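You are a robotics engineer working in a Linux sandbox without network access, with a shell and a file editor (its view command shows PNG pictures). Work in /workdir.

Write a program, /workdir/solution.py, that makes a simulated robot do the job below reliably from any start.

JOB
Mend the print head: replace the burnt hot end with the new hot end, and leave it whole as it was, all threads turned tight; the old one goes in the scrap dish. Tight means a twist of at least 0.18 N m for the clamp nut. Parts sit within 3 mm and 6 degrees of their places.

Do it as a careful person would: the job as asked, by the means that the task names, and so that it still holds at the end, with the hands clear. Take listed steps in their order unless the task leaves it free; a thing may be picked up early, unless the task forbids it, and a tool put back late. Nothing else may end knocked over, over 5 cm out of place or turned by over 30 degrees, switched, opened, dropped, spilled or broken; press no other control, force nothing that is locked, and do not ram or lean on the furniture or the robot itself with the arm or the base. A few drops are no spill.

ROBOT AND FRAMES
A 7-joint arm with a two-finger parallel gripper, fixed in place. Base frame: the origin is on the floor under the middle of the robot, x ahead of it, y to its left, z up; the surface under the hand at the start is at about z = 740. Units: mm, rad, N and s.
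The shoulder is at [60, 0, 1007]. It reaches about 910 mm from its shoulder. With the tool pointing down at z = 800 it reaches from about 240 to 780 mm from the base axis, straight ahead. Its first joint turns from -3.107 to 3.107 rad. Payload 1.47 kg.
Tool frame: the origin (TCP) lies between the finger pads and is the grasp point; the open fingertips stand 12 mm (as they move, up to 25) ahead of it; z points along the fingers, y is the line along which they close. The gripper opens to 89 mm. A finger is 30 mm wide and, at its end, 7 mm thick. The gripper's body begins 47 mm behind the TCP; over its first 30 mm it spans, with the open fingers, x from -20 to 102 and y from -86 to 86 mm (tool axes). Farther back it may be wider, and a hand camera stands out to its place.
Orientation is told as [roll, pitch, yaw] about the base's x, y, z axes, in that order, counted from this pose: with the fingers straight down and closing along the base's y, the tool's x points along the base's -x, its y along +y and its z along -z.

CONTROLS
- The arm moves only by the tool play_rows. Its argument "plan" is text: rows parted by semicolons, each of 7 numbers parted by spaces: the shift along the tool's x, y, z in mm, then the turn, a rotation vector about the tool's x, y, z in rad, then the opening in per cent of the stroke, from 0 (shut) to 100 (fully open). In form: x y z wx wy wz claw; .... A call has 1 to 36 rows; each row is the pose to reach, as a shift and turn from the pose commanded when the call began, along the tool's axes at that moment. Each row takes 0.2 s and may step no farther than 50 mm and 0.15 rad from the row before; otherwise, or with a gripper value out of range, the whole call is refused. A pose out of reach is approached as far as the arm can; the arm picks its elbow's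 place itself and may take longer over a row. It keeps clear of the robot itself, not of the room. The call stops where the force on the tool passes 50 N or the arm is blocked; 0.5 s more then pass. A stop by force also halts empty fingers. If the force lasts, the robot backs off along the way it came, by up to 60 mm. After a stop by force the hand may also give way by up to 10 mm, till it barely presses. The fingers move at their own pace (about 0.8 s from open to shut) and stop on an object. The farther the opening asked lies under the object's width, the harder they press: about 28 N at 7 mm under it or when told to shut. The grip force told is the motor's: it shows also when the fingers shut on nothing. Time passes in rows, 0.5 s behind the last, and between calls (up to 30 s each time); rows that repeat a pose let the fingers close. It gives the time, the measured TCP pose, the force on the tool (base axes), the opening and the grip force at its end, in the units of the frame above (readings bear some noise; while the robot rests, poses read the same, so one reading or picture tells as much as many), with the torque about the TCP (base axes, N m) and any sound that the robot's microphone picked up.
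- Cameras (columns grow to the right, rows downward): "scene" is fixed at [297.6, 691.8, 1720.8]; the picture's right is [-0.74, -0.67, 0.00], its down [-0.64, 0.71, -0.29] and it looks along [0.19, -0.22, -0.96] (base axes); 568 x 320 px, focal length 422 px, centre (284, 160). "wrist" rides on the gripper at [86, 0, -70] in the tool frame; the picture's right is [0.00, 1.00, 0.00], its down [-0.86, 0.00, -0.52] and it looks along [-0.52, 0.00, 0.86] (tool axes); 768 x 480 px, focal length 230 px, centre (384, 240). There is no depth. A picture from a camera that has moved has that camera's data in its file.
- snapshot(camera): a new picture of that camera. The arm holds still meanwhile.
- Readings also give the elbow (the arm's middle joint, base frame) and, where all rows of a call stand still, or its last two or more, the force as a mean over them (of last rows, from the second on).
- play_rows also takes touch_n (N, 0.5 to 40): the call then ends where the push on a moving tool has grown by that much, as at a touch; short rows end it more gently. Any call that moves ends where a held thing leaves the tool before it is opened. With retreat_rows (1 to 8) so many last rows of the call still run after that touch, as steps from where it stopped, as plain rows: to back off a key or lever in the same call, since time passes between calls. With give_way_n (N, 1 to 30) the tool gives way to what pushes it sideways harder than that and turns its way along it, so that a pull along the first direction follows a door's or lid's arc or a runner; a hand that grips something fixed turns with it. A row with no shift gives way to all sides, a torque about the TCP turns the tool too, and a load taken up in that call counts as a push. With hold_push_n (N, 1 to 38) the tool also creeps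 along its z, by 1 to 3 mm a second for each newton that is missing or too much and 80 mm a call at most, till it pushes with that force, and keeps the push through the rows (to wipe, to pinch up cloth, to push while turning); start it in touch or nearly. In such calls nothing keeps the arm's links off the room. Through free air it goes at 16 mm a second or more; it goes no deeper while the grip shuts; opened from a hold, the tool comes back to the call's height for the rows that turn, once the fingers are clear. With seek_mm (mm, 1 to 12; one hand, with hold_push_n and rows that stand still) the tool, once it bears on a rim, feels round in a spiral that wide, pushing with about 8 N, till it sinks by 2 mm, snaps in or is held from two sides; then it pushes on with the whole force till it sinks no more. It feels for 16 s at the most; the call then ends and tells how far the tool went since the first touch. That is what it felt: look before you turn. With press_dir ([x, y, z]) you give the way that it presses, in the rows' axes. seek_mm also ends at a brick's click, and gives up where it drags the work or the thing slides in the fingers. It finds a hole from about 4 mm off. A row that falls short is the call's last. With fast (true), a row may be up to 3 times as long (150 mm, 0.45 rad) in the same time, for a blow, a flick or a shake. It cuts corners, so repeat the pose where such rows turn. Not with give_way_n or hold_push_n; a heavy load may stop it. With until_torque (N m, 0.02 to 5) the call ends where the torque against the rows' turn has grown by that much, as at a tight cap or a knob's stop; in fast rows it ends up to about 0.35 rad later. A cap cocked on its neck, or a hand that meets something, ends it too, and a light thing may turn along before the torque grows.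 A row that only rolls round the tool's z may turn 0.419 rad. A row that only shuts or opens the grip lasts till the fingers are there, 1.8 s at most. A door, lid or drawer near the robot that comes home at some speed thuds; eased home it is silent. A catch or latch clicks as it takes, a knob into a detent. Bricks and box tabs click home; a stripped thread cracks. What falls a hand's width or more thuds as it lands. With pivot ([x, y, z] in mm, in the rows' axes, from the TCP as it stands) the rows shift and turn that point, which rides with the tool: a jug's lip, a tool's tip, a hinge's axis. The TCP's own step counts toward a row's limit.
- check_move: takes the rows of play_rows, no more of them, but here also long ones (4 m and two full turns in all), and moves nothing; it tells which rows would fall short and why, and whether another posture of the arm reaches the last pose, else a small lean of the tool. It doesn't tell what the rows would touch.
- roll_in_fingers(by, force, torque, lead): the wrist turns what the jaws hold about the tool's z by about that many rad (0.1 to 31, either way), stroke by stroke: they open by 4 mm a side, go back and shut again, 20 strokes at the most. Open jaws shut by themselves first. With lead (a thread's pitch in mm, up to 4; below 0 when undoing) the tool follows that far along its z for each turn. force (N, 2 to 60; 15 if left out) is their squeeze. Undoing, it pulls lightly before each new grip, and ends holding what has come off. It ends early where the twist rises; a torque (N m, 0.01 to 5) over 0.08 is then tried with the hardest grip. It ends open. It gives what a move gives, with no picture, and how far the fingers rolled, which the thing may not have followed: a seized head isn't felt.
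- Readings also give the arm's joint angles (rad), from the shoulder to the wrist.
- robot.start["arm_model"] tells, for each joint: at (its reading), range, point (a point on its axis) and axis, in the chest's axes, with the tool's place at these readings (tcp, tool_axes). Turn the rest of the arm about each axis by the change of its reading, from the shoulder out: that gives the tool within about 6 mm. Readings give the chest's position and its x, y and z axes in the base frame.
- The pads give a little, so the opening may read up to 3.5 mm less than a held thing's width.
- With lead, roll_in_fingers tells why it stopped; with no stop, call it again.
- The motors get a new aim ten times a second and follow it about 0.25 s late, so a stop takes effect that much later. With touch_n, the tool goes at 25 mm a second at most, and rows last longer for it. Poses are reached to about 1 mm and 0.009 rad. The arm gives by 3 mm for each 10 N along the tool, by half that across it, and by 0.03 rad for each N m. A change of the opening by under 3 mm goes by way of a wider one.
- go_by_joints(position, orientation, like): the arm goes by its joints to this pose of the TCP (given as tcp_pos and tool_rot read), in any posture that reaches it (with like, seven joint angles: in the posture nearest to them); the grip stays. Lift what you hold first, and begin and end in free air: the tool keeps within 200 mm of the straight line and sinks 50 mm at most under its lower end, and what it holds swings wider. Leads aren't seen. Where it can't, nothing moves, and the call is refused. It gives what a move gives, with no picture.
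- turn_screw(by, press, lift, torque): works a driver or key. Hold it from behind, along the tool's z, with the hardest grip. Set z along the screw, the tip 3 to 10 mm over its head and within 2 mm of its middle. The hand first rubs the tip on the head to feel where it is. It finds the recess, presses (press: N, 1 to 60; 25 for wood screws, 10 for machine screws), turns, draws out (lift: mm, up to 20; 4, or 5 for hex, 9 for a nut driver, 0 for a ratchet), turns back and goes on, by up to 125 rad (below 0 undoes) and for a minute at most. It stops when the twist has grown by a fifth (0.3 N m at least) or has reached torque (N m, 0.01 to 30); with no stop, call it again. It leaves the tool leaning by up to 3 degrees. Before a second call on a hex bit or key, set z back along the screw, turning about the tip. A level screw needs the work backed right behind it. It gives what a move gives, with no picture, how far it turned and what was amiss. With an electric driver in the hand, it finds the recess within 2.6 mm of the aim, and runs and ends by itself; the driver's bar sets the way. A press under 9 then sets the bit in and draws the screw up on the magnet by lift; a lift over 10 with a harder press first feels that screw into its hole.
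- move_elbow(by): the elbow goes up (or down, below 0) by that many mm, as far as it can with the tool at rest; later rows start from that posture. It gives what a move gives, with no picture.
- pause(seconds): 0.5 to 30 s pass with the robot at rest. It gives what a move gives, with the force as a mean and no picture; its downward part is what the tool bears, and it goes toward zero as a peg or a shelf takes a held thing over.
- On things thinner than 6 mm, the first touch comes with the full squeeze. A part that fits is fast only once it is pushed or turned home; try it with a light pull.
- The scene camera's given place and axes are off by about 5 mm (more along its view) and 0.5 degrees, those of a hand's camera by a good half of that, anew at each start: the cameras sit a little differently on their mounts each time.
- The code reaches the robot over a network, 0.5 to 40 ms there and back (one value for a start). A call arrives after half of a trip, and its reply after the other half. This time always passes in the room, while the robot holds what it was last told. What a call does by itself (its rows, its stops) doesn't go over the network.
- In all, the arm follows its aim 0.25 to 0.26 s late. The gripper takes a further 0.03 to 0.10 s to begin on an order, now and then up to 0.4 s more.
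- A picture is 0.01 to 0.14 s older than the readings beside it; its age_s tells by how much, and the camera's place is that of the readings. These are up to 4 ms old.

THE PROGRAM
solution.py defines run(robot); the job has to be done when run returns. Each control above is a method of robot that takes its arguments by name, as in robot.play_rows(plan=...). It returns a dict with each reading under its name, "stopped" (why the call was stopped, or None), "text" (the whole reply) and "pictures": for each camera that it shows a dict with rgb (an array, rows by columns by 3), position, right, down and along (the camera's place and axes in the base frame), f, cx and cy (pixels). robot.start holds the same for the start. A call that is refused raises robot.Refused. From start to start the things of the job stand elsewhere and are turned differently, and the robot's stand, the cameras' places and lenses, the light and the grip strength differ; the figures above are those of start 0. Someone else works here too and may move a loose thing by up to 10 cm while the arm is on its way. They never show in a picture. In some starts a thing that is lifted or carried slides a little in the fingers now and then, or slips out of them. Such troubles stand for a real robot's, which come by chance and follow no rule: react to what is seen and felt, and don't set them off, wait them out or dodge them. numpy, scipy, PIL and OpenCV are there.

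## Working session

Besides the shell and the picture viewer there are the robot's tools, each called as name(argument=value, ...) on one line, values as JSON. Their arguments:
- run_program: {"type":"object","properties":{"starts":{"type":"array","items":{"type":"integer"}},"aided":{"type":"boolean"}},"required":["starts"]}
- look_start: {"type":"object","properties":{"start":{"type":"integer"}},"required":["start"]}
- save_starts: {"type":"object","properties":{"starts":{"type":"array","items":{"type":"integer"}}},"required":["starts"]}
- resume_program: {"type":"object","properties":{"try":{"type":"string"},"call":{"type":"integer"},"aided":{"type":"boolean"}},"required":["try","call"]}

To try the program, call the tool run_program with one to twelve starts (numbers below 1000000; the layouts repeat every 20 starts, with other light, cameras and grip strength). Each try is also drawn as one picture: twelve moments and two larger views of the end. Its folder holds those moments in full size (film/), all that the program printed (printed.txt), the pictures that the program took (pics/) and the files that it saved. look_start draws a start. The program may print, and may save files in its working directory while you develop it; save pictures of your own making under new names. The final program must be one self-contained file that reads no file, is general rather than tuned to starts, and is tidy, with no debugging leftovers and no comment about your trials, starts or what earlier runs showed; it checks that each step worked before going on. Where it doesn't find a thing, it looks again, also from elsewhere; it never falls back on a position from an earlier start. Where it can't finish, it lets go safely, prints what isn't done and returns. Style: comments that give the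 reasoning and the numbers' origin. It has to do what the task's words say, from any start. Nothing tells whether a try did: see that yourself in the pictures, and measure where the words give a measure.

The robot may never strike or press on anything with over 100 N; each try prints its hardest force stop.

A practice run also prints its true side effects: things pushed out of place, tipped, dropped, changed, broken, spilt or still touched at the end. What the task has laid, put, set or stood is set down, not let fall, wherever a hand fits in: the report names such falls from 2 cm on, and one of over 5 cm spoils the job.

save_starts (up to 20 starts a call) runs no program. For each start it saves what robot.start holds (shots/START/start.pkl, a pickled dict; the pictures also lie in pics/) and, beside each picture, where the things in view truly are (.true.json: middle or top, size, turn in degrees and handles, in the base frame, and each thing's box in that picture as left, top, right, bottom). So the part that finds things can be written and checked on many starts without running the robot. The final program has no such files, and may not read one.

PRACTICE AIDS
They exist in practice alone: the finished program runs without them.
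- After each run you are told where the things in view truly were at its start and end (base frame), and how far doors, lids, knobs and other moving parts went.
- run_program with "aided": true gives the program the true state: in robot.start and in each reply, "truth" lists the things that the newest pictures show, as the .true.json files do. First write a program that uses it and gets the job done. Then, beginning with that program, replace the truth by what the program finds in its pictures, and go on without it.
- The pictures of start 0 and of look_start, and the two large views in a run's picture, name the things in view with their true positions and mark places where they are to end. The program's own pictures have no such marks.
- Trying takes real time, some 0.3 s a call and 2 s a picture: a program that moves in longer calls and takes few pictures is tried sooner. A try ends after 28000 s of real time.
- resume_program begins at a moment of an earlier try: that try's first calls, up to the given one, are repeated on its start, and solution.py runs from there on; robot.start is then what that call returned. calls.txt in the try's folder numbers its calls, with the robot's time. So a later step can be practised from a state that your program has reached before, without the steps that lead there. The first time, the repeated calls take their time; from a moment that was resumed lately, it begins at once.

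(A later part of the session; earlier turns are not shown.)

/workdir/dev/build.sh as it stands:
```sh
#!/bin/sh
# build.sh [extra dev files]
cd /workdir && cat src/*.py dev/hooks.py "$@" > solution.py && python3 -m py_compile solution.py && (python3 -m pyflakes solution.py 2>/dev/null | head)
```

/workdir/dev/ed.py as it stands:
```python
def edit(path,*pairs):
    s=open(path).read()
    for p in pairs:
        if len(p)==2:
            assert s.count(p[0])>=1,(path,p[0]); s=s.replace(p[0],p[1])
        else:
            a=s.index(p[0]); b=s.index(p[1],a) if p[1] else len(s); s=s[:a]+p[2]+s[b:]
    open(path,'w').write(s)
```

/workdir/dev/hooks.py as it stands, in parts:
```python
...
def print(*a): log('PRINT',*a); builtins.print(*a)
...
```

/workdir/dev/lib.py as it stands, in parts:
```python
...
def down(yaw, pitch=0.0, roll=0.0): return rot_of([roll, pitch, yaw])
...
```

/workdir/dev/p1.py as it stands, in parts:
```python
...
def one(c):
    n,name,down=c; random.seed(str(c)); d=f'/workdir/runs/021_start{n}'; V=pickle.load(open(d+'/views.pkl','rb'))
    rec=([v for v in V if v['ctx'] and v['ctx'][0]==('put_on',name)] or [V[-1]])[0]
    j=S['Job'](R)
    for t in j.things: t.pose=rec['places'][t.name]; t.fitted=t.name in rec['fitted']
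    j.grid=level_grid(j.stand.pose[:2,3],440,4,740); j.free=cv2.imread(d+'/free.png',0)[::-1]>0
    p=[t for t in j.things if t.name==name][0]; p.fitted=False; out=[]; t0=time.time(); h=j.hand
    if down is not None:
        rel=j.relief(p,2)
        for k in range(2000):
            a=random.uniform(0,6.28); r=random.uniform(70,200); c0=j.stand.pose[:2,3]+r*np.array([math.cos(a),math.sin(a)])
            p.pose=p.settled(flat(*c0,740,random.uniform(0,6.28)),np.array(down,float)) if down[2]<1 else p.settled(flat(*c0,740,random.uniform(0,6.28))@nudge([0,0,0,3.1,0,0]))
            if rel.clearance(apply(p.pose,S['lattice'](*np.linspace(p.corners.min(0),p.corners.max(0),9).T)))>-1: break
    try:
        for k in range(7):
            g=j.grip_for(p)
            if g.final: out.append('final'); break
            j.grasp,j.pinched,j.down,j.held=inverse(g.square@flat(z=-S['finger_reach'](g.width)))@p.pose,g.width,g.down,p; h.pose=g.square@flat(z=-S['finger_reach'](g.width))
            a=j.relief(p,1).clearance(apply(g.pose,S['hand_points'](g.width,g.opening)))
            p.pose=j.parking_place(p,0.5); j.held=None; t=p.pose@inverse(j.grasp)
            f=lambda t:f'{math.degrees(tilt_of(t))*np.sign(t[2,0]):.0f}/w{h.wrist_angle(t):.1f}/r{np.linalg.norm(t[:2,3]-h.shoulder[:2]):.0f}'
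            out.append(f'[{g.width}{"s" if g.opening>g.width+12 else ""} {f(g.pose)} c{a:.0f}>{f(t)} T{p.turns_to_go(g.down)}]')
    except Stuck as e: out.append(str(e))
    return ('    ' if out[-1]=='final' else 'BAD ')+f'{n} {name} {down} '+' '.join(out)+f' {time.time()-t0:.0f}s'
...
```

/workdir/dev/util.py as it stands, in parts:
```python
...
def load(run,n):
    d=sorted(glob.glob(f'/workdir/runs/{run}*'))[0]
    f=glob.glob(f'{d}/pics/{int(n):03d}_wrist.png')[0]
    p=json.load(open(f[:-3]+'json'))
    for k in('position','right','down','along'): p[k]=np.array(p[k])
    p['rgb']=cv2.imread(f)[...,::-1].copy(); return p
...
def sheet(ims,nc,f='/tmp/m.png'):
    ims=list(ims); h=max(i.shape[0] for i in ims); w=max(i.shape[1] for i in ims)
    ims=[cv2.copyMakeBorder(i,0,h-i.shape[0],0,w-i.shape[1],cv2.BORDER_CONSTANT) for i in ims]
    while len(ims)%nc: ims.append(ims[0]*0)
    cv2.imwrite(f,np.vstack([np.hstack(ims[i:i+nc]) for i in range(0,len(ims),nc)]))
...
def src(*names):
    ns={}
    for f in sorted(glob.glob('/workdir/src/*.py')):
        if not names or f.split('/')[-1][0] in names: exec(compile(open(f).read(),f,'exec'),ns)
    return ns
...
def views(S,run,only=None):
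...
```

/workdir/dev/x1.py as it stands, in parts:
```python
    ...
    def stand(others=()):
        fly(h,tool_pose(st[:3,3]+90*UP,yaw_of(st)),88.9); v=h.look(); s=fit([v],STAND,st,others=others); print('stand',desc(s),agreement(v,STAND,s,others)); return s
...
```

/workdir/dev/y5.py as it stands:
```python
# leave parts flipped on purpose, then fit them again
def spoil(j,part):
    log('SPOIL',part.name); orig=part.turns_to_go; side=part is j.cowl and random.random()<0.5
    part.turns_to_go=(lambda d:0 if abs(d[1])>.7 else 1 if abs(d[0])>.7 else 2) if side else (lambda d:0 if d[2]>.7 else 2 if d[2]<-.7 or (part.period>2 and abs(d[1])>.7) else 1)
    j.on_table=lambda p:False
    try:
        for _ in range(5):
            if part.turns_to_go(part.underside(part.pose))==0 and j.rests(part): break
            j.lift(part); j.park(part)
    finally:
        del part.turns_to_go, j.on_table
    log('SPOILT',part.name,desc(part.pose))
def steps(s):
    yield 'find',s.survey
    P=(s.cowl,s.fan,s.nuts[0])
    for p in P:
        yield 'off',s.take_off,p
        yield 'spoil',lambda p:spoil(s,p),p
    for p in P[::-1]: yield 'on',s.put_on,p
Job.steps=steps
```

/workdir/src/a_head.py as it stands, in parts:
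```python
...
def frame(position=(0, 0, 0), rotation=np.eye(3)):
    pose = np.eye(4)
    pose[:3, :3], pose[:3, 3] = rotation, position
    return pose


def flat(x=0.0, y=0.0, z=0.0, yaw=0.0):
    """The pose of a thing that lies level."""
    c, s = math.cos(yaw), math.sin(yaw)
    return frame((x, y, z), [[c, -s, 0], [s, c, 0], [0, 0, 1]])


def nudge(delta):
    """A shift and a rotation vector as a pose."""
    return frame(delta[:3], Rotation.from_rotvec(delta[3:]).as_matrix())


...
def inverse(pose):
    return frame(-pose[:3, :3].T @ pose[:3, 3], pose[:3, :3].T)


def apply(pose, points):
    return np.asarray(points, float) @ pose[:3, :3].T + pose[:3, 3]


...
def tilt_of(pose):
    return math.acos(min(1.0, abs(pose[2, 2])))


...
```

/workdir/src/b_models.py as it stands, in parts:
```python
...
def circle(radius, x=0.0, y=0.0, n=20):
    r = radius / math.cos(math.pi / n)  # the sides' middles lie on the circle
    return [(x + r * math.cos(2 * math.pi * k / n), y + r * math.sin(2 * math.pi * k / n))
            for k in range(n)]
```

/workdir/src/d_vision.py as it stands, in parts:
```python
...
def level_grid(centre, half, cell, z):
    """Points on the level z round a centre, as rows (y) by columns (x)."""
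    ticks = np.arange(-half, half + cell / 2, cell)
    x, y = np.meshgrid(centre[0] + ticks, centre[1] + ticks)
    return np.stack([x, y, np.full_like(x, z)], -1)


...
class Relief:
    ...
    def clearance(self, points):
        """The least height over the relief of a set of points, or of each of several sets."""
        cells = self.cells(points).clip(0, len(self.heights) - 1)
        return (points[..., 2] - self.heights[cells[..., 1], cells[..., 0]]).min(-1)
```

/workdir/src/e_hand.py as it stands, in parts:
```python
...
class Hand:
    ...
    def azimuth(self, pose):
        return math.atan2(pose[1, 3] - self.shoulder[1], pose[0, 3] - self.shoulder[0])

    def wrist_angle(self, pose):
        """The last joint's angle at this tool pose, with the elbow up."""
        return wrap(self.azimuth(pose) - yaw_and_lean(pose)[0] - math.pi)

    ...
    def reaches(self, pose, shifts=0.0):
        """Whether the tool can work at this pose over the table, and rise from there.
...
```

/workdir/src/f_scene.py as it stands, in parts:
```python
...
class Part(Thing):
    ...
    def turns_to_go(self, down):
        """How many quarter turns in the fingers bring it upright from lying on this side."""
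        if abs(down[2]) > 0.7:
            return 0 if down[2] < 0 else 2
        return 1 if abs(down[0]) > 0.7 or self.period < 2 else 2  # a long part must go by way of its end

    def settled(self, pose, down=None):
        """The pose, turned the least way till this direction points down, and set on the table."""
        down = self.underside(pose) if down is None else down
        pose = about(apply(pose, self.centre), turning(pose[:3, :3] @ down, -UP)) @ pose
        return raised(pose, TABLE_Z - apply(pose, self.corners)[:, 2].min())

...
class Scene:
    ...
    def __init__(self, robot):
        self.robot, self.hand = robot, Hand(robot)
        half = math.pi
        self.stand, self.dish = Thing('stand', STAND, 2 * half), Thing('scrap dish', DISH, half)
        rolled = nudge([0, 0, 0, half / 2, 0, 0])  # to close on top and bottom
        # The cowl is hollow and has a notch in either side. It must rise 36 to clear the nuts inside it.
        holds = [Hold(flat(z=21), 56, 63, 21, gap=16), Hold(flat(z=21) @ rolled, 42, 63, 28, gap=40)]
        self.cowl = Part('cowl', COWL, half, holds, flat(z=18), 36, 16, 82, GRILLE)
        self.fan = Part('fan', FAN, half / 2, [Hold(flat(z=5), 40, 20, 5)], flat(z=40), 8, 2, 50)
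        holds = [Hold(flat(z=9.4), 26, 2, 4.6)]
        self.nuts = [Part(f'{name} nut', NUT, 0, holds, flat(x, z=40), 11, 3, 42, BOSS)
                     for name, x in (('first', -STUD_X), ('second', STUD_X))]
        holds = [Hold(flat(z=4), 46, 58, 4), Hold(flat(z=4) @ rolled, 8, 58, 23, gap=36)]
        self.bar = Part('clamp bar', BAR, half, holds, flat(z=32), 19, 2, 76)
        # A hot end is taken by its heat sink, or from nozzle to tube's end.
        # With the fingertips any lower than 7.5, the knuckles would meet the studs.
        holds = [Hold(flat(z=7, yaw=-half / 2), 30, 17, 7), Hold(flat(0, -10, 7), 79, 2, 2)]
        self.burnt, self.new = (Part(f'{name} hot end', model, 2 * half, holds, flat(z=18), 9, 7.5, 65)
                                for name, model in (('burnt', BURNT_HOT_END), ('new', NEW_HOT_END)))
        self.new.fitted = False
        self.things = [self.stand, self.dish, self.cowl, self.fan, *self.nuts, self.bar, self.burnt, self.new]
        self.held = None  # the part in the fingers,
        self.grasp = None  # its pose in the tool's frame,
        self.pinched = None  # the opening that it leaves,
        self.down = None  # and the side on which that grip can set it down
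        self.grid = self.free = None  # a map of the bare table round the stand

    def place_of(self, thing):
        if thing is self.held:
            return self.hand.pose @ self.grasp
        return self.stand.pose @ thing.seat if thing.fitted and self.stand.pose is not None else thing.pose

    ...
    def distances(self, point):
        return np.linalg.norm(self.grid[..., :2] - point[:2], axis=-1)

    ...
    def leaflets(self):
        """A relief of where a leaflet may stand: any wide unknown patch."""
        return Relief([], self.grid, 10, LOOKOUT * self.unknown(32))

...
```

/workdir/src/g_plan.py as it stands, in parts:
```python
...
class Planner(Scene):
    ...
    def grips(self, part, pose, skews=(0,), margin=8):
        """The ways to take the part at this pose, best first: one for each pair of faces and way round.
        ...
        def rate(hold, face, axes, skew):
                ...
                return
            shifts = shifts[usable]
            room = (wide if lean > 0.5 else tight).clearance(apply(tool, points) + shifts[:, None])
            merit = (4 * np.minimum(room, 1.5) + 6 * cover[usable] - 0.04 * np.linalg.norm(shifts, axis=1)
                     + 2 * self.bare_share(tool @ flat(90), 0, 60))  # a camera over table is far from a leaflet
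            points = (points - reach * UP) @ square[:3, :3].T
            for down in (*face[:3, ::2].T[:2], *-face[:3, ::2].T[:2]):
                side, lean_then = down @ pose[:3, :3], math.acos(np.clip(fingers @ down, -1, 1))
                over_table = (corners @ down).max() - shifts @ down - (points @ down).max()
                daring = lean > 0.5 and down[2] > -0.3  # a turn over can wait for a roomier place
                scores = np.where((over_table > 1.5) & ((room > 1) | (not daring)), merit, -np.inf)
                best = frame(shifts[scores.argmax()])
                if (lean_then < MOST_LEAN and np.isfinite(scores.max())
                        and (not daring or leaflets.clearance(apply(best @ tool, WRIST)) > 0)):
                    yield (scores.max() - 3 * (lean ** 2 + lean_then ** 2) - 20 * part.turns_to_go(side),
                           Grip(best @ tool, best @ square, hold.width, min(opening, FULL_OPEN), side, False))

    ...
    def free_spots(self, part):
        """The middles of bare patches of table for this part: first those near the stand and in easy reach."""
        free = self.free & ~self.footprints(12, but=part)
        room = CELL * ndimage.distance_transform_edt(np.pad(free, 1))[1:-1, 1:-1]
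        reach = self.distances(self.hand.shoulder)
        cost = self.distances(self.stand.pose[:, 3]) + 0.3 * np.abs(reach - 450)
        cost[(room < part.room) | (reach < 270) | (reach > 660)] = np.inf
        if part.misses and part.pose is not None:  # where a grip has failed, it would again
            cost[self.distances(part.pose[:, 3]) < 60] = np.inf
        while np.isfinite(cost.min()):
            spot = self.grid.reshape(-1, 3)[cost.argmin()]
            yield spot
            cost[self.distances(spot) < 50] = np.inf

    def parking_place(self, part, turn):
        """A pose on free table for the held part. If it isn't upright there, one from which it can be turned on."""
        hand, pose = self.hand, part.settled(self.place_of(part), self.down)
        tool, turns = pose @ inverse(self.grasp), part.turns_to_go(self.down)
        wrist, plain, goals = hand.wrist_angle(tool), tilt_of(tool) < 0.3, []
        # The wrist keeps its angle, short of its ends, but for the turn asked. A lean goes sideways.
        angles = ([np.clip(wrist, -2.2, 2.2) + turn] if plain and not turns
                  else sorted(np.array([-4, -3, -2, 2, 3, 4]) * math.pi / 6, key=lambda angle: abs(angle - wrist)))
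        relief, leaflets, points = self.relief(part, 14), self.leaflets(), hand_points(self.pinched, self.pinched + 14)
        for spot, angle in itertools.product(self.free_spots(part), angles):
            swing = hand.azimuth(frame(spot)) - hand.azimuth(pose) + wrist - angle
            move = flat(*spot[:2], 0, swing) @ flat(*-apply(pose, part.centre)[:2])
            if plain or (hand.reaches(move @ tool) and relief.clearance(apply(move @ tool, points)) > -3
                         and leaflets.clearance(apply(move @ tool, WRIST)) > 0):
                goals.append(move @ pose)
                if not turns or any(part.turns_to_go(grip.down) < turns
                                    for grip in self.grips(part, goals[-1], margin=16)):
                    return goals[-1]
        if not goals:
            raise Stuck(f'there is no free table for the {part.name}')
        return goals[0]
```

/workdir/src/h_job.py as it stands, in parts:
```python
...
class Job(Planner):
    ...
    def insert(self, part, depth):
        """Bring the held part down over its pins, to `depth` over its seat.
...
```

```bash
kill -- -$(cat /tmp/bash_jobs.1000/65e363968dad/pid); cd /workdir; cat > dev/p2.py <<'E'
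# offline: for a part alone on a bare table, which lean pairs give a quarter turn, and with what pad cover
import sys,pickle; sys.path.insert(0,'/workdir/dev')
from util import *
S=src(); globals().update({k:S[k] for k in('flat','frame','apply','inverse','nudge','UP','tilt_of','level_grid')})
class R: start=pickle.load(open('/workdir/shots/1/start.pkl','rb'))
j=S['Job'](R); j.stand.pose=flat(600,300,740); j.grid=level_grid([520,0],440,4,740); j.free=np.ones(j.grid.shape[:2],bool)
import time
for p,flip in ((j.nuts[0],math.pi),(j.nuts[0],math.pi/2),(j.fan,math.pi),(j.fan,math.pi/2),(j.cowl,math.pi),(j.bar,math.pi)):
  for yaw in (0,math.pi/2):
    p.fitted=False; p.pose=p.settled(flat(520,0,740,yaw)@nudge([0,0,0,flip,0,0])); t0=time.time()
    G=j.grips(p,p.pose); out=[]
    for g in G[:4]:
        loc=inverse(g.pose)@apply(p.pose,p.centre).tolist().__add__([1])
        out.append(f'[{math.degrees(tilt_of(g.pose))*np.sign(g.pose[2,0]):.0f} T{p.turns_to_go(g.down)} x{loc[0]:.1f} depth{S["finger_reach"](g.width)-loc[2]:.1f}]')
    print(p.name,round(flip,1),round(yaw,1),*out,f'{time.time()-t0:.1f}s')
  p.fitted=True
E
OMP_NUM_THREADS=1 timeout 200 python3 dev/p2.py
```

```text
first nut 3.1 0 [0 T2 x0.0 depth3.0] [-0 T2 x-0.0 depth3.0] [0 T2 x0.0 depth3.0] [-0 T2 x0.0 depth3.0] 0.8s
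first nut 3.1 1.6 [0 T2 x0.0 depth3.0] [0 T2 x0.0 depth3.0] [-0 T2 x0.0 depth3.0] [0 T2 x0.0 depth3.0] 0.7s
first nut 1.6 0 [-23 T0 x-8.7 depth1.3] [68 T0 x-3.3 depth0.2] 0.4s
first nut 1.6 1.6 [-23 T0 x-8.7 depth1.3] 0.2s
fan 3.1 0 [-28 T1 x2.1 depth-4.0] [-28 T1 x2.1 depth-4.0] [-28 T1 x2.1 depth-4.0] 0.6s
fan 3.1 1.6 [-28 T1 x2.1 depth-4.0] [-28 T1 x2.1 depth-4.0] [-28 T1 x2.1 depth-4.0] 0.6s
fan 1.6 0 [62 T0 x2.1 depth-4.0] [-0 T1 x-0.0 depth9.0] 0.9s
fan 1.6 1.6 [-0 T1 x0.0 depth9.0] 0.4s
cowl 3.1 0 [-34 T1 x-8.4 depth-8.7] 0.4s
cowl 3.1 1.6 [45 T1 x7.5 depth-14.8] [45 T1 x7.5 depth-14.8] 1.0s
clamp bar 3.1 0 [-34 T1 x-0.8 depth1.2] 0.2s
clamp bar 3.1 1.6 [-34 T1 x-0.8 depth1.2] [34 T1 x0.8 depth1.2] 0.5s
```

```bash
cd /workdir; cat > /tmp/e2.py <<'E'
import sys; sys.path.insert(0,'/workdir/dev')
from ed import edit
edit('src/g_plan.py',("                over_table = (corners","                best = frame",
'''                # Where a fingertip reaches the table first, the part has the last few millimetres to go alone.
                drop = np.maximum((points @ down).max() + 1 + shifts @ down - (corners @ down).max(), 0)
                daring = lean > 0.5 and down[2] > -0.3  # a turn over can wait for a roomier place
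                scores = np.where((drop < 6) & ((room > 1) | (not daring)), merit - drop, -np.inf)
'''),
("""                    return goals[-1]
        if not goals:""","""                    return goals[-1]
            if len(goals) == 40:  # enough thought: it may settle better than planned
                break
        if not goals:"""))
E
python3 /tmp/e2.py; export OMP_NUM_THREADS=1; timeout 200 python3 dev/p2.py; timeout 350 python3 dev/p1.py nu,fu 100,101,102,103,105 2 > /tmp/p1.txt; cut -c1-220 /tmp/p1.txt
```

```text
first nut 3.1 0 [68 T1 x-13.4 depth1.0] [67 T1 x-13.4 depth1.0] [67 T1 x-13.4 depth1.0] [68 T1 x-13.4 depth1.0] 0.8s
first nut 3.1 1.6 [68 T1 x-13.4 depth1.0] [67 T1 x-13.4 depth1.0] [67 T1 x-13.4 depth1.0] [68 T1 x-13.4 depth1.0] 0.7s
first nut 1.6 0 [-23 T0 x-8.7 depth1.3] [62 T0 x-3.4 depth-0.1] 0.4s
first nut 1.6 1.6 [-23 T0 x-8.7 depth1.3] 0.2s
fan 3.1 0 [-28 T1 x2.1 depth-4.0] [-28 T1 x2.1 depth-4.0] [-28 T1 x2.1 depth-4.0] 0.7s
fan 3.1 1.6 [-28 T1 x2.1 depth-4.0] [-28 T1 x2.1 depth-4.0] [-28 T1 x2.1 depth-4.0] 0.6s
fan 1.6 0 [56 T0 x2.5 depth-3.7] [-34 T0 x-7.5 depth-5.0] 0.9s
fan 1.6 1.6 [-34 T0 x-7.5 depth-5.0] 0.4s
cowl 3.1 0 [-34 T1 x-8.4 depth-8.7] 0.4s
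cowl 3.1 1.6 [45 T1 x7.5 depth-14.8] [45 T1 x7.5 depth-14.8] 1.1s
clamp bar 3.1 0 [-34 T1 x-0.8 depth1.2] 0.3s
clamp bar 3.1 1.6 [-34 T1 x-0.8 depth1.2] [34 T1 x0.8 depth1.2] 0.5s
BAD 100 first nut (0, 0, 1) [26 6/w-0.5/r735 c2>6/w-1.0/r615 T2] [26 -0/w-1.4/r613 c2>-0/w-1.6/r639 T2] there is no free table for the first nut 42s
    101 first nut (0, 0, 1) [26 68/w1.3/r620 c2>-23/w-1.5/r579 T1] [26 -23/w1.6/r578 c2>67/w2.1/r492 T0] final 4s
BAD 102 first nut (0, 0, 1) [26 0/w0.6/r642 c2>0/w1.0/r531 T2] there is no free table for the first nut 29s
BAD 103 first nut (0, 0, 1) [26 -0/w-2.2/r632 c2>-0/w-2.1/r440 T2] there is no free table for the first nut 23s
    105 first nut (0, 0, 1) [26 23/w0.0/r797 c1>22/w1.0/r466 T2] [26 67/w1.1/r459 c2>-22/w2.1/r456 T1] [26 -22/w-1.0/r475 c1>67/w1.1/r458 T0] final 3s
BAD 100 fan (0, 0, 1) [40 -28/w-1.6/r699 c2>62/w1.6/r651 T1] there is no free table for the fan 3s
    101 fan (0, 0, 1) [40 -0/w-2.5/r360 c2>-0/w-2.1/r435 T2] [40 -28/w-0.5/r445 c2>62/w1.1/r539 T1] [40 -22/w1.0/r561 c12>67/w1.0/r541 T0] final 5s
    102 fan (0, 0, 1) [40 0/w-0.1/r454 c2>0/w-1.0/r449 T2] [40 45/w-1.1/r439 c1>-45/w2.0/r593 T1] [40 -22/w-1.1/r613 c2>67/w-1.6/r603 T0] final 5s
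    103 fan (0, 0, 1) [40 -23/w1.4/r558 c2>68/w-1.2/r324 T1] [40 -23/w-1.0/r343 c1>68/w-1.0/r323 T0] final 3s
    105 fan (0, 0, 1) [40 28/w-0.7/r794 c2>28/w-1.1/r605 T2] [40 -28/w-1.0/r617 c2>62/w1.1/r599 T1] [40 -23/w1.1/r619 c0>67/w1.0/r594 T0] final 4s
```

```bash
cd /workdir; sed -i 's/relief.clearance(apply(move @ tool, points)) > -3/relief.clearance(apply(move @ tool, points)) > -7/' src/g_plan.py; export OMP_NUM_THREADS=1; timeout 500 python3 dev/p1.py nu,fu,cu 100,102,103,104,106,107,108 2 > /tmp/p1.txt; cut -c1-220 /tmp/p1.txt; python3 - <<'E'
import sys; sys.path.insert(0,'/workdir/dev')
from util import *
ims=[]
for n in (100,102,103,104,106,107,108,105):
    d=f'/workdir/runs/021_start{n}'; m=cv2.imread(d+'/free.png'); V=pickle.load(open(d+'/views.pkl','rb')); P=V[-1]['places']; c=P['stand'][:2,3]
    px=lambda p:(int((p[0]-c[0]+440)/4),int(220-(p[1]-c[1]+440)/4))
    cv2.circle(m,px(P['scrap dish'][:2,3]),8,(0,0,255),-1); cv2.circle(m,px([60,0]),100,(0,255,0),1); cv2.circle(m,px([60,0]),165,(0,255,0),1); cv2.putText(m,str(n),(2,14),0,.5,(255,0,255))
    ims.append(m)
sheet(ims,4)
E
```

```text
    100 first nut (0, 0, 1) [26 6/w-0.5/r735 c2>6/w-1.0/r615 T2] [26 -0/w-1.4/r613 c2>-0/w-1.6/r639 T2] [26 56/w1.7/r641 c2>-34/w-1.0/r395 T1] [26 -23/w2.1/r373 c2>67/w-1.6/r595 T0] final 46s
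    102 first nut (0, 0, 1) [26 0/w0.6/r642 c2>0/w1.0/r531 T2] [26 56/w-1.4/r529 c2>-34/w2.0/r620 T1] [26 0/w2.1/r631 c10>0/w2.1/r455 T1] [26 -22/w-1.0/r464 c2>67/w-2.1/r540 T0] final 37s
    103 first nut (0, 0, 1) [26 -0/w-2.2/r632 c2>-0/w-2.1/r440 T2] [26 56/w1.5/r438 c2>-34/w1.0/r318 T1] [26 62/w1.1/r296 c2>-28/w2.1/r451 T0] final 32s
    104 first nut (0, 0, 1) [26 0/w-2.3/r596 c2>0/w-2.1/r502 T2] [26 56/w1.2/r497 c2>-34/w-2.0/r626 T1] [26 0/w-2.1/r638 c10>0/w1.1/r493 T1] [26 -22/w-2.1/r485 c2>67/w1.1/r541 T0] final 35s
    106 first nut (0, 0, 1) [26 -0/w2.3/r451 c2>-0/w2.1/r625 T2] [26 68/w1.2/r616 c2>-23/w1.0/r633 T1] [26 -23/w-2.1/r614 c2>67/w1.6/r623 T0] final 3s
    107 first nut (0, 0, 1) [26 56/w-1.9/r486 c2>-34/w-2.1/r471 T1] [26 -22/w1.0/r493 c2>67/w-1.1/r574 T0] final 2s
    108 first nut (0, 0, 1) [26 56/w1.0/r612 c2>-34/w-1.0/r460 T1] [26 -22/w2.1/r439 c1>67/w1.0/r486 T0] final 3s
BAD 100 fan (0, 0, 1) [40 -28/w-1.6/r699 c2>62/w1.6/r651 T1] there is no free table for the fan 3s
    102 fan (0, 0, 1) [40 0/w-0.1/r454 c2>0/w-1.0/r449 T2] [40 45/w-1.1/r439 c1>-45/w2.0/r593 T1] [40 -22/w-1.1/r613 c2>67/w-1.6/r603 T0] final 6s
    103 fan (0, 0, 1) [40 -23/w1.4/r558 c2>68/w-1.2/r324 T1] [40 -23/w-1.0/r343 c1>68/w-1.0/r323 T0] final 3s
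    104 fan (0, 0, 1) [40 -28/w-1.1/r638 c2>62/w-1.1/r536 T1] [40 -22/w-1.0/r560 c12>67/w-1.6/r486 T0] final 3s
    106 fan (0, 0, 1) [40 -28/w-0.5/r523 c2>62/w2.2/r441 T1] [40 56/w-1.1/r415 c9>-34/w-1.0/r435 T0] final 4s
    107 fan (0, 0, 1) [40 -28/w-1.4/r649 c2>62/w2.2/r466 T1] [40 56/w-1.1/r439 c6>-34/w-1.6/r451 T0] final 3s
BAD 108 fan (0, 0, 1) [40 45/w0.9/r468 c1>-45/w-2.0/r527 T1] [40 -0/w-2.1/r538 c11>-0/w-2.1/r538 T1] [40 -0/w-2.1/r538 c11>0/w-2.1/r538 T1] [40 0/w-2.1/r538 c11>0/w-2.1/r538 T1] [40 0/w-2.1/r538 c11>0/w-2.1/r538 T1] [40 
    100 cowl (0, 0, 1) [56 28/w-0.1/r482 c13>-62/w1.0/r452 T1] [56 -28/w-2.1/r433 c75>62/w-1.0/r512 T0] final 5s
    102 cowl (0, 0, 1) [56 34/w-0.8/r467 c3>-56/w-1.0/r402 T1] [56 -28/w2.1/r383 c75>62/w1.6/r391 T0] final 5s
    103 cowl (0, 0, 1) [56 34/w-0.2/r585 c15>-56/w1.5/r425 T1] [56 -39/w-1.5/r425 c24>51/w-1.6/r423 T0] final 4s
    104 cowl (0, 0, 1) [56 34/w-0.7/r577 c15>-56/w-1.0/r417 T1] [56 -28/w2.1/r398 c75>62/w-1.7/r425 T0] final 5s
    106 cowl (0, 0, 1) [56 -34/w-0.7/r545 c15>56/w1.6/r387 T1] [56 -28/w1.5/r387 c75>62/w1.6/r358 T0] final 4s
    107 cowl (0, 0, 1) [56 34/w-0.2/r508 c15>-56/w2.1/r605 T1] [56 -28/w-1.0/r625 c52>62/w-1.0/r591 T0] final 4s
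    108 cowl (0, 0, 1) [56 45/w-2.0/r493 c15>-45/w-2.1/r468 T1] [56 -39/w1.0/r489 c24>51/w1.0/r460 T0] final 6s
```

View /tmp/m.png

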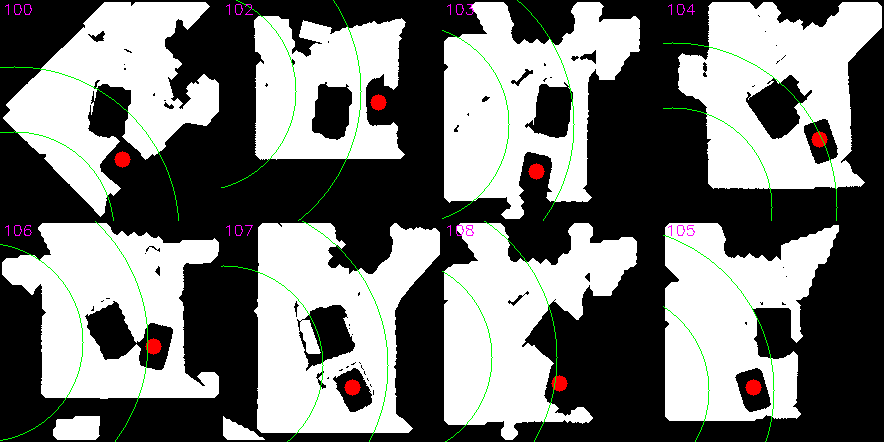

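```bash
cd /workdir; cat > /tmp/d1.py <<'E'
import sys; sys.path.insert(0,'/workdir/dev')
import p1; from p1 import *
np.set_printoptions(precision=2,suppress=True,linewidth=200)
P=S['Planner']; pp=P.parking_place; N=[0]
def w(s,part,turn):
    N[0]+=1
    if N[0]==int(sys.argv[2]):
        h=s.hand; pose=part.settled(s.place_of(part),s.down); tool=pose@inverse(s.grasp); wrist=h.wrist_angle(tool)
        relief,leaf,points=s.relief(part,14),s.leaflets(),S['hand_points'](s.pinched,s.pinched+14)
        print('pose',s.place_of(part),'down',s.down)
        for i,spot in enumerate(s.free_spots(part)):
            o=[]
            for angle in np.array([-4,-3,-2,2,3,4])*math.pi/6:
                swing=h.azimuth(frame(spot))-h.azimuth(pose)+wrist-angle
                move=flat(*spot[:2],0,swing)@flat(*-apply(pose,part.centre)[:2]); t=move@tool
                o.append(f'{int(h.reaches(t))}/{relief.clearance(apply(t,points)):.0f}/{leaf.clearance(apply(t,S["WRIST"])):.0f}')
                if i==0: print([(round(math.degrees(tilt_of(g.pose))),part.turns_to_go(g.down)) for g in s.grips(part,move@pose,margin=16)])
            if i<8: print(spot,*o)
        sys.exit()
    return pp(s,part,turn)
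P.parking_place=w
one((int(sys.argv[1]),'fan',(0,0,1)))
E
export OMP_NUM_THREADS=1; python3 /tmp/d1.py 100 2; python3 /tmp/d1.py 108 2
```

```text
pose [[ -0.83   0.     0.56 584.61]
 [ -0.56   0.    -0.83 383.31]
 [  0.    -1.    -0.   759.9 ]
 [  0.     0.     0.     1.  ]] down [-0. -0. -1.]
[(0, 0), (0, 0), (0, 0), (0, 0)]
[(0, 0), (0, 0), (0, 0)]
[(0, 0), (0, 0), (0, 0), (0, 0)]
[(0, 0), (0, 0), (0, 0), (0, 0)]
[(0, 0), (0, 0), (0, 0)]
[(0, 0), (0, 0), (0, 0), (0, 0)]
[367.4  343.17 740.  ] 1/-23/-270 1/-23/-286 1/-16/-277 1/-37/-260 1/-37/5 1/-33/5
[323.4  559.17 740.  ] 0/-42/5 1/-49/5 1/-40/5 1/-25/-260 1/-16/-286 0/-16/-296
[555.4  419.17 740.  ] 0/-35/-315 0/-35/-315 1/-35/-315 1/-49/5 1/-49/5 0/-27/5
[327.4  311.17 740.  ] 1/-23/-270 1/-16/-286 1/-7/-270 1/-26/-298 1/-30/5 1/-37/5
[271.4  559.17 740.  ] 0/-18/5 1/-34/5 1/-30/5 1/-30/-279 1/-28/-306 0/-35/-306
[587.4  379.17 740.  ] 0/-35/-315 0/-35/-315 1/-35/-315 1/-40/5 1/-20/5 0/1/5
[307.4  607.17 740.  ] 0/1/5 0/-40/5 1/-26/5 1/-21/-289 1/-28/-308 0/-35/-315
[351.4  267.17 740.  ] 1/-28/-298 1/-26/-306 1/-18/-298 1/-21/-298 1/-30/5 1/-30/5
pose [[ -0.72  -0.     0.7  573.78]
 [ -0.7   -0.    -0.72 152.07]
 [ -0.    -1.    -0.   759.9 ]
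 [  0.     0.     0.     1.  ]] down [0. 1. 0.]
[(0, 1), (22, 0)]
[(22, 0), (56, 0)]
[(56, 0), (22, 0)]
[(34, 0), (51, 0)]
[(22, 0), (0, 1)]
[(22, 0), (0, 1)]
[577.27 148.49 740.  ] 1/11/123 1/11/123 1/11/123 1/11/123 1/11/123 1/11/123
[609.27 192.49 740.  ] 1/11/123 1/11/123 1/11/123 1/11/123 1/11/123 1/11/123
[545.27 100.49 740.  ] 1/11/123 1/11/123 1/11/123 1/11/123 1/11/123 1/11/123
[529.27  52.49 740.  ] 1/11/123 1/11/123 1/11/123 1/11/123 1/11/123 1/11/123
[525.27 148.49 740.  ] 1/11/123 1/11/123 1/11/123 1/11/123 1/11/123 1/11/123
[493.27 108.49 740.  ] 1/11/123 1/11/123 1/11/123 1/11/123 1/11/123 1/11/123
[657.27 256.49 740.  ] 1/11/123 1/11/123 1/11/123 1/11/123 1/11/123 1/11/123
[501.27   8.49 740.  ] 1/11/123 1/11/123 1/11/123 1/11/123 1/11/123 1/11/123
```

```bash
cd /workdir; cat > /tmp/e3.py <<'E'
import sys; sys.path.insert(0,'/workdir/dev')
from ed import edit
edit('src/g_plan.py',("- 20 * part.turns_to_go(side)","- 30 * part.turns_to_go(side)"),
("for grip in self.grips(part, goals[-1], margin=16)):","for grip in self.grips(part, goals[-1], margin=14)[:1]):"),
("cost[self.distances(spot) < 50] = np.inf","cost[self.distances(spot) < 25] = np.inf"),
("self.relief(part, 14), self.leaflets()","self.relief(part, 8), self.leaflets()"),
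("""            if len(goals) == 40:  # enough thought: it may settle better than planned
""","""            if len(goals) == 120:  # enough thought: it may settle better than planned
"""))
E
python3 /tmp/e3.py; export OMP_NUM_THREADS=1; timeout 560 python3 dev/p1.py fu,nu 100,102,104,108,109,110,111 2 > /tmp/p1.txt; cut -c1-220 /tmp/p1.txt
```

```text
    100 fan (0, 0, 1) [40 -28/w-1.6/r699 c2>62/w1.6/r648 T1] [40 -23/w1.6/r646 c2>68/w-1.6/r641 T0] final 3s
    102 fan (0, 0, 1) [40 0/w-0.1/r454 c2>0/w-1.0/r449 T2] [40 45/w-1.1/r439 c1>-45/w2.0/r600 T1] [40 -22/w-1.1/r621 c2>67/w-2.1/r537 T0] final 5s
    104 fan (0, 0, 1) [40 -28/w-1.1/r638 c2>62/w1.1/r512 T1] [40 -22/w1.0/r534 c2>67/w-1.1/r552 T0] final 3s
    108 fan (0, 0, 1) [40 45/w0.9/r468 c1>-45/w-2.0/r527 T1] [40 -22/w1.1/r546 c0>68/w1.1/r466 T0] final 3s
    109 fan (0, 0, 1) [40 -28/w-0.8/r375 c2>62/w-1.0/r613 T1] [40 -23/w-1.0/r637 c2>68/w-1.0/r623 T0] final 3s
    110 fan (0, 0, 1) [40 -23/w-0.7/r638 c1>68/w1.6/r480 T1] [40 -22/w1.6/r478 c0>68/w2.1/r494 T0] final 3s
    111 fan (0, 0, 1) [40 -23/w0.1/r393 c2>68/w-1.1/r297 T1] [40 -22/w-1.0/r319 c2>68/w-1.5/r556 T0] final 4s
    100 first nut (0, 0, 1) [26 6/w-0.5/r735 c2>6/w-1.0/r615 T2] [26 -0/w-1.4/r613 c2>-0/w-1.6/r639 T2] [26 56/w1.7/r641 c2>-34/w1.0/r397 T1] [26 -23/w-2.0/r376 c2>67/w2.2/r397 T0] final 114s
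    102 first nut (0, 0, 1) [26 0/w0.6/r642 c2>0/w1.0/r531 T2] [26 56/w-1.4/r529 c2>-34/w-1.0/r299 T1] [26 -22/w2.0/r279 c2>67/w-1.1/r523 T0] final 56s
    104 first nut (0, 0, 1) [26 0/w-2.3/r596 c2>0/w-2.1/r502 T2] [26 56/w1.2/r497 c2>-34/w-2.0/r590 T1] [26 -22/w1.0/r610 c2>67/w-1.6/r505 T0] final 71s
    108 first nut (0, 0, 1) [26 56/w1.0/r612 c2>-34/w-1.0/r455 T1] [26 -22/w2.1/r433 c2>67/w1.0/r487 T0] final 7s
    109 first nut (0, 0, 1) [26 56/w1.3/r429 c2>-34/w-1.5/r426 T1] [26 51/w-1.6/r425 c2>-39/w-1.6/r346 T0] final 4s
    110 first nut (0, 0, 1) [26 67/w1.3/r673 c2>-22/w1.0/r542 T1] [26 51/w1.1/r523 c2>-39/w-1.5/r551 T0] final 3s
    111 first nut (0, 0, 1) [26 68/w-1.5/r572 c2>-23/w-1.6/r549 T1] [26 62/w-1.6/r549 c2>-28/w-1.6/r548 T0] final 2s
```

```bash
cd /workdir; dev/build.sh dev/y5.py
```

```text
(no output)
```

run_program(starts=[1,4,0,3], aided=true)

```text
start 1: the program ran to its end; ended at 720 s after 332 calls; force stops 0; side effects: none; picture: runs/028_start1/film.png
truly, at the start (base frame, mm): print head stand middle [527.0, 13.0, 765.0], turned -126.0 degrees; new hot end middle [529.0, 304.0, 747.0], turned -122.0 degrees; clamp bar middle [527.0, 13.0, 780.0], turned -126.0 degrees; cooling fan middle [527.0, 13.0, 785.0], turned -126.0 degrees; fan cowl middle [527.0, 13.0, 779.0], turned -126.0 degrees; burnt hot end middle [519.0, 19.0, 765.0], turned -126.0 degrees; dish top [687.0, -32.0, 744.0], turned -87.0 degrees; scrap dish middle [687.0, -32.0, 754.0], turned -87.0 degrees; print head leaflet middle [855.0, 56.0, 873.0], turned -89.0 degrees
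truly, at the end (base frame, mm): print head stand middle [526.0, 14.0, 765.0], turned -125.0 degrees; new hot end middle [529.0, 304.0, 747.0], turned -122.0 degrees; clamp bar middle [526.0, 13.0, 780.0], turned -126.0 degrees; cooling fan middle [526.0, 13.0, 785.0], turned -125.0 degrees; fan cowl middle [526.0, 14.0, 779.0], turned -125.0 degrees; burnt hot end middle [518.0, 19.0, 765.0], turned -125.0 degrees; dish top [687.0, -32.0, 744.0], turned -87.0 degrees; scrap dish middle [687.0, -32.0, 754.0], turned -87.0 degrees; print head leaflet middle [855.0, 56.0, 873.0], turned -89.0 degrees
The new hot end is in, the head is whole and tight, and the burnt one is in the scrap dish.

start 4: the program ran to its end; ended at 336 s after 157 calls; force stops 0; side effects: none; picture: runs/028_start4/film.png
truly, at the start (base frame, mm): print head stand middle [463.0, 393.0, 765.0], turned -56.0 degrees; new hot end middle [507.0, 563.0, 747.0], turned 129.0 degrees; clamp bar middle [463.0, 393.0, 780.0], turned -56.0 degrees; cooling fan middle [463.0, 393.0, 785.0], turned -56.0 degrees; fan cowl middle [463.0, 393.0, 779.0], turned -56.0 degrees; burnt hot end middle [455.0, 387.0, 765.0], turned -56.0 degrees; dish top [651.0, 273.0, 744.0], turned -70.0 degrees; scrap dish middle [651.0, 273.0, 754.0], turned -70.0 degrees
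truly, at the end (base frame, mm): 
Stopped: there is no free table for the first nut. Not done: spoil; on; on; on.
While setting down: there is no free table for the first nut.

start 0: the program ran to its end; ended at 923 s after 353 calls; force stops 0; side effects: none; picture: runs/028_start0/film.png
truly, at the start (base frame, mm): print head stand middle [444.0, 488.0, 765.0], turned -101.0 degrees; new hot end middle [647.0, 585.0, 747.0], turned -164.0 degrees; clamp bar middle [444.0, 488.0, 780.0], turned -101.0 degrees; cooling fan middle [444.0, 488.0, 785.0], turned -101.0 degrees; fan cowl middle [444.0, 488.0, 779.0], turned -101.0 degrees; burnt hot end middle [434.0, 489.0, 765.0], turned -101.0 degrees; dish top [494.0, 288.0, 744.0], turned -131.0 degrees
truly, at the end (base frame, mm): print head stand middle [443.0, 487.0, 765.0], turned -101.0 degrees; new hot end middle [647.0, 585.0, 747.0], turned -164.0 degrees; clamp bar middle [443.0, 487.0, 780.0], turned -101.0 degrees; cooling fan middle [442.0, 487.0, 785.0], turned -11.0 degrees; fan cowl middle [443.0, 487.0, 779.0], turned -101.0 degrees; burnt hot end middle [434.0, 489.0, 765.0], turned -101.0 degrees; dish top [494.0, 288.0, 744.0], turned -131.0 degrees; scrap dish middle [494.0, 288.0, 754.0], turned -131.0 degrees; print head leaflet middle [656.0, 219.0, 873.0], turned -136.0 degrees; short spacer middle [675.0, 753.0, 745.0], turned -135.0 degrees; short spacer middle [711.0, 718.0, 745.0], turned -135.0 degrees; long spacer middle [746.0, 683.0, 751.0], turned -135.0 degrees; thumb nut middle [785.0, 644.0, 747.0], turned -135.0 degrees; pillar middle [710.0, 789.0, 757.0], turned -135.0 degrees; pillar middle [746.0, 753.0, 757.0], turned -135.0 degrees; pillar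 middle [781.0, 718.0, 757.0], turned -135.0 degrees
Trying again: the fan slipped out of the fingers.
Trying again: the first nut slipped out of the fingers.
Trying again: the fan slipped out of the fingers.
The new hot end is in, the head is whole and tight, and the burnt one is in the scrap dish.

start 3: the program ran to its end; ended at 784 s after 333 calls; force stops 0; side effects: none; picture: runs/028_start3/film.png
truly, at the start (base frame, mm): print head stand middle [636.0, 58.0, 765.0], turned -98.0 degrees; new hot end middle [464.0, -37.0, 747.0], turned -103.0 degrees; cooling fan middle [636.0, 58.0, 785.0], turned -98.0 degrees; fan cowl middle [636.0, 58.0, 779.0], turned -98.0 degrees; burnt hot end middle [626.0, 59.0, 765.0], turned -98.0 degrees; dish top [570.0, -187.0, 744.0], turned -102.0 degrees; scrap dish middle [570.0, -187.0, 754.0], turned -102.0 degrees
truly, at the end (base frame, mm): print head stand middle [635.0, 58.0, 765.0], turned -97.0 degrees; new hot end middle [465.0, -36.0, 747.0], turned -102.0 degrees; clamp bar middle [635.0, 58.0, 780.0], turned -98.0 degrees; cooling fan middle [636.0, 58.0, 785.0], turned -98.0 degrees; fan cowl middle [635.0, 58.0, 779.0], turned -97.0 degrees; burnt hot end middle [626.0, 59.0, 765.0], turned -98.0 degrees; dish top [570.0, -187.0, 744.0], turned -102.0 degrees; print head leaflet middle [873.0, -35.0, 873.0], turned -91.0 degrees; scrap dish middle [570.0, -187.0, 754.0], turned -102.0 degrees; thumb nut middle [650.0, 360.0, 747.0], turned -90.0 degrees; long spacer middle [595.0, 360.0, 751.0], turned -90.0 degrees; short spacer middle [545.0, 360.0, 745.0], turned -90.0 degrees; pillar middle [645.0, 410.0, 757.0], turned -90.0 degrees; pillar middle [595.0,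 410.0, 757.0], turned -90.0 degrees; thumb nut middle [700.0, 405.0, 747.0], turned -90.0 degrees
The new hot end is in, the head is whole and tight, and the burnt one is in the scrap dish.
```

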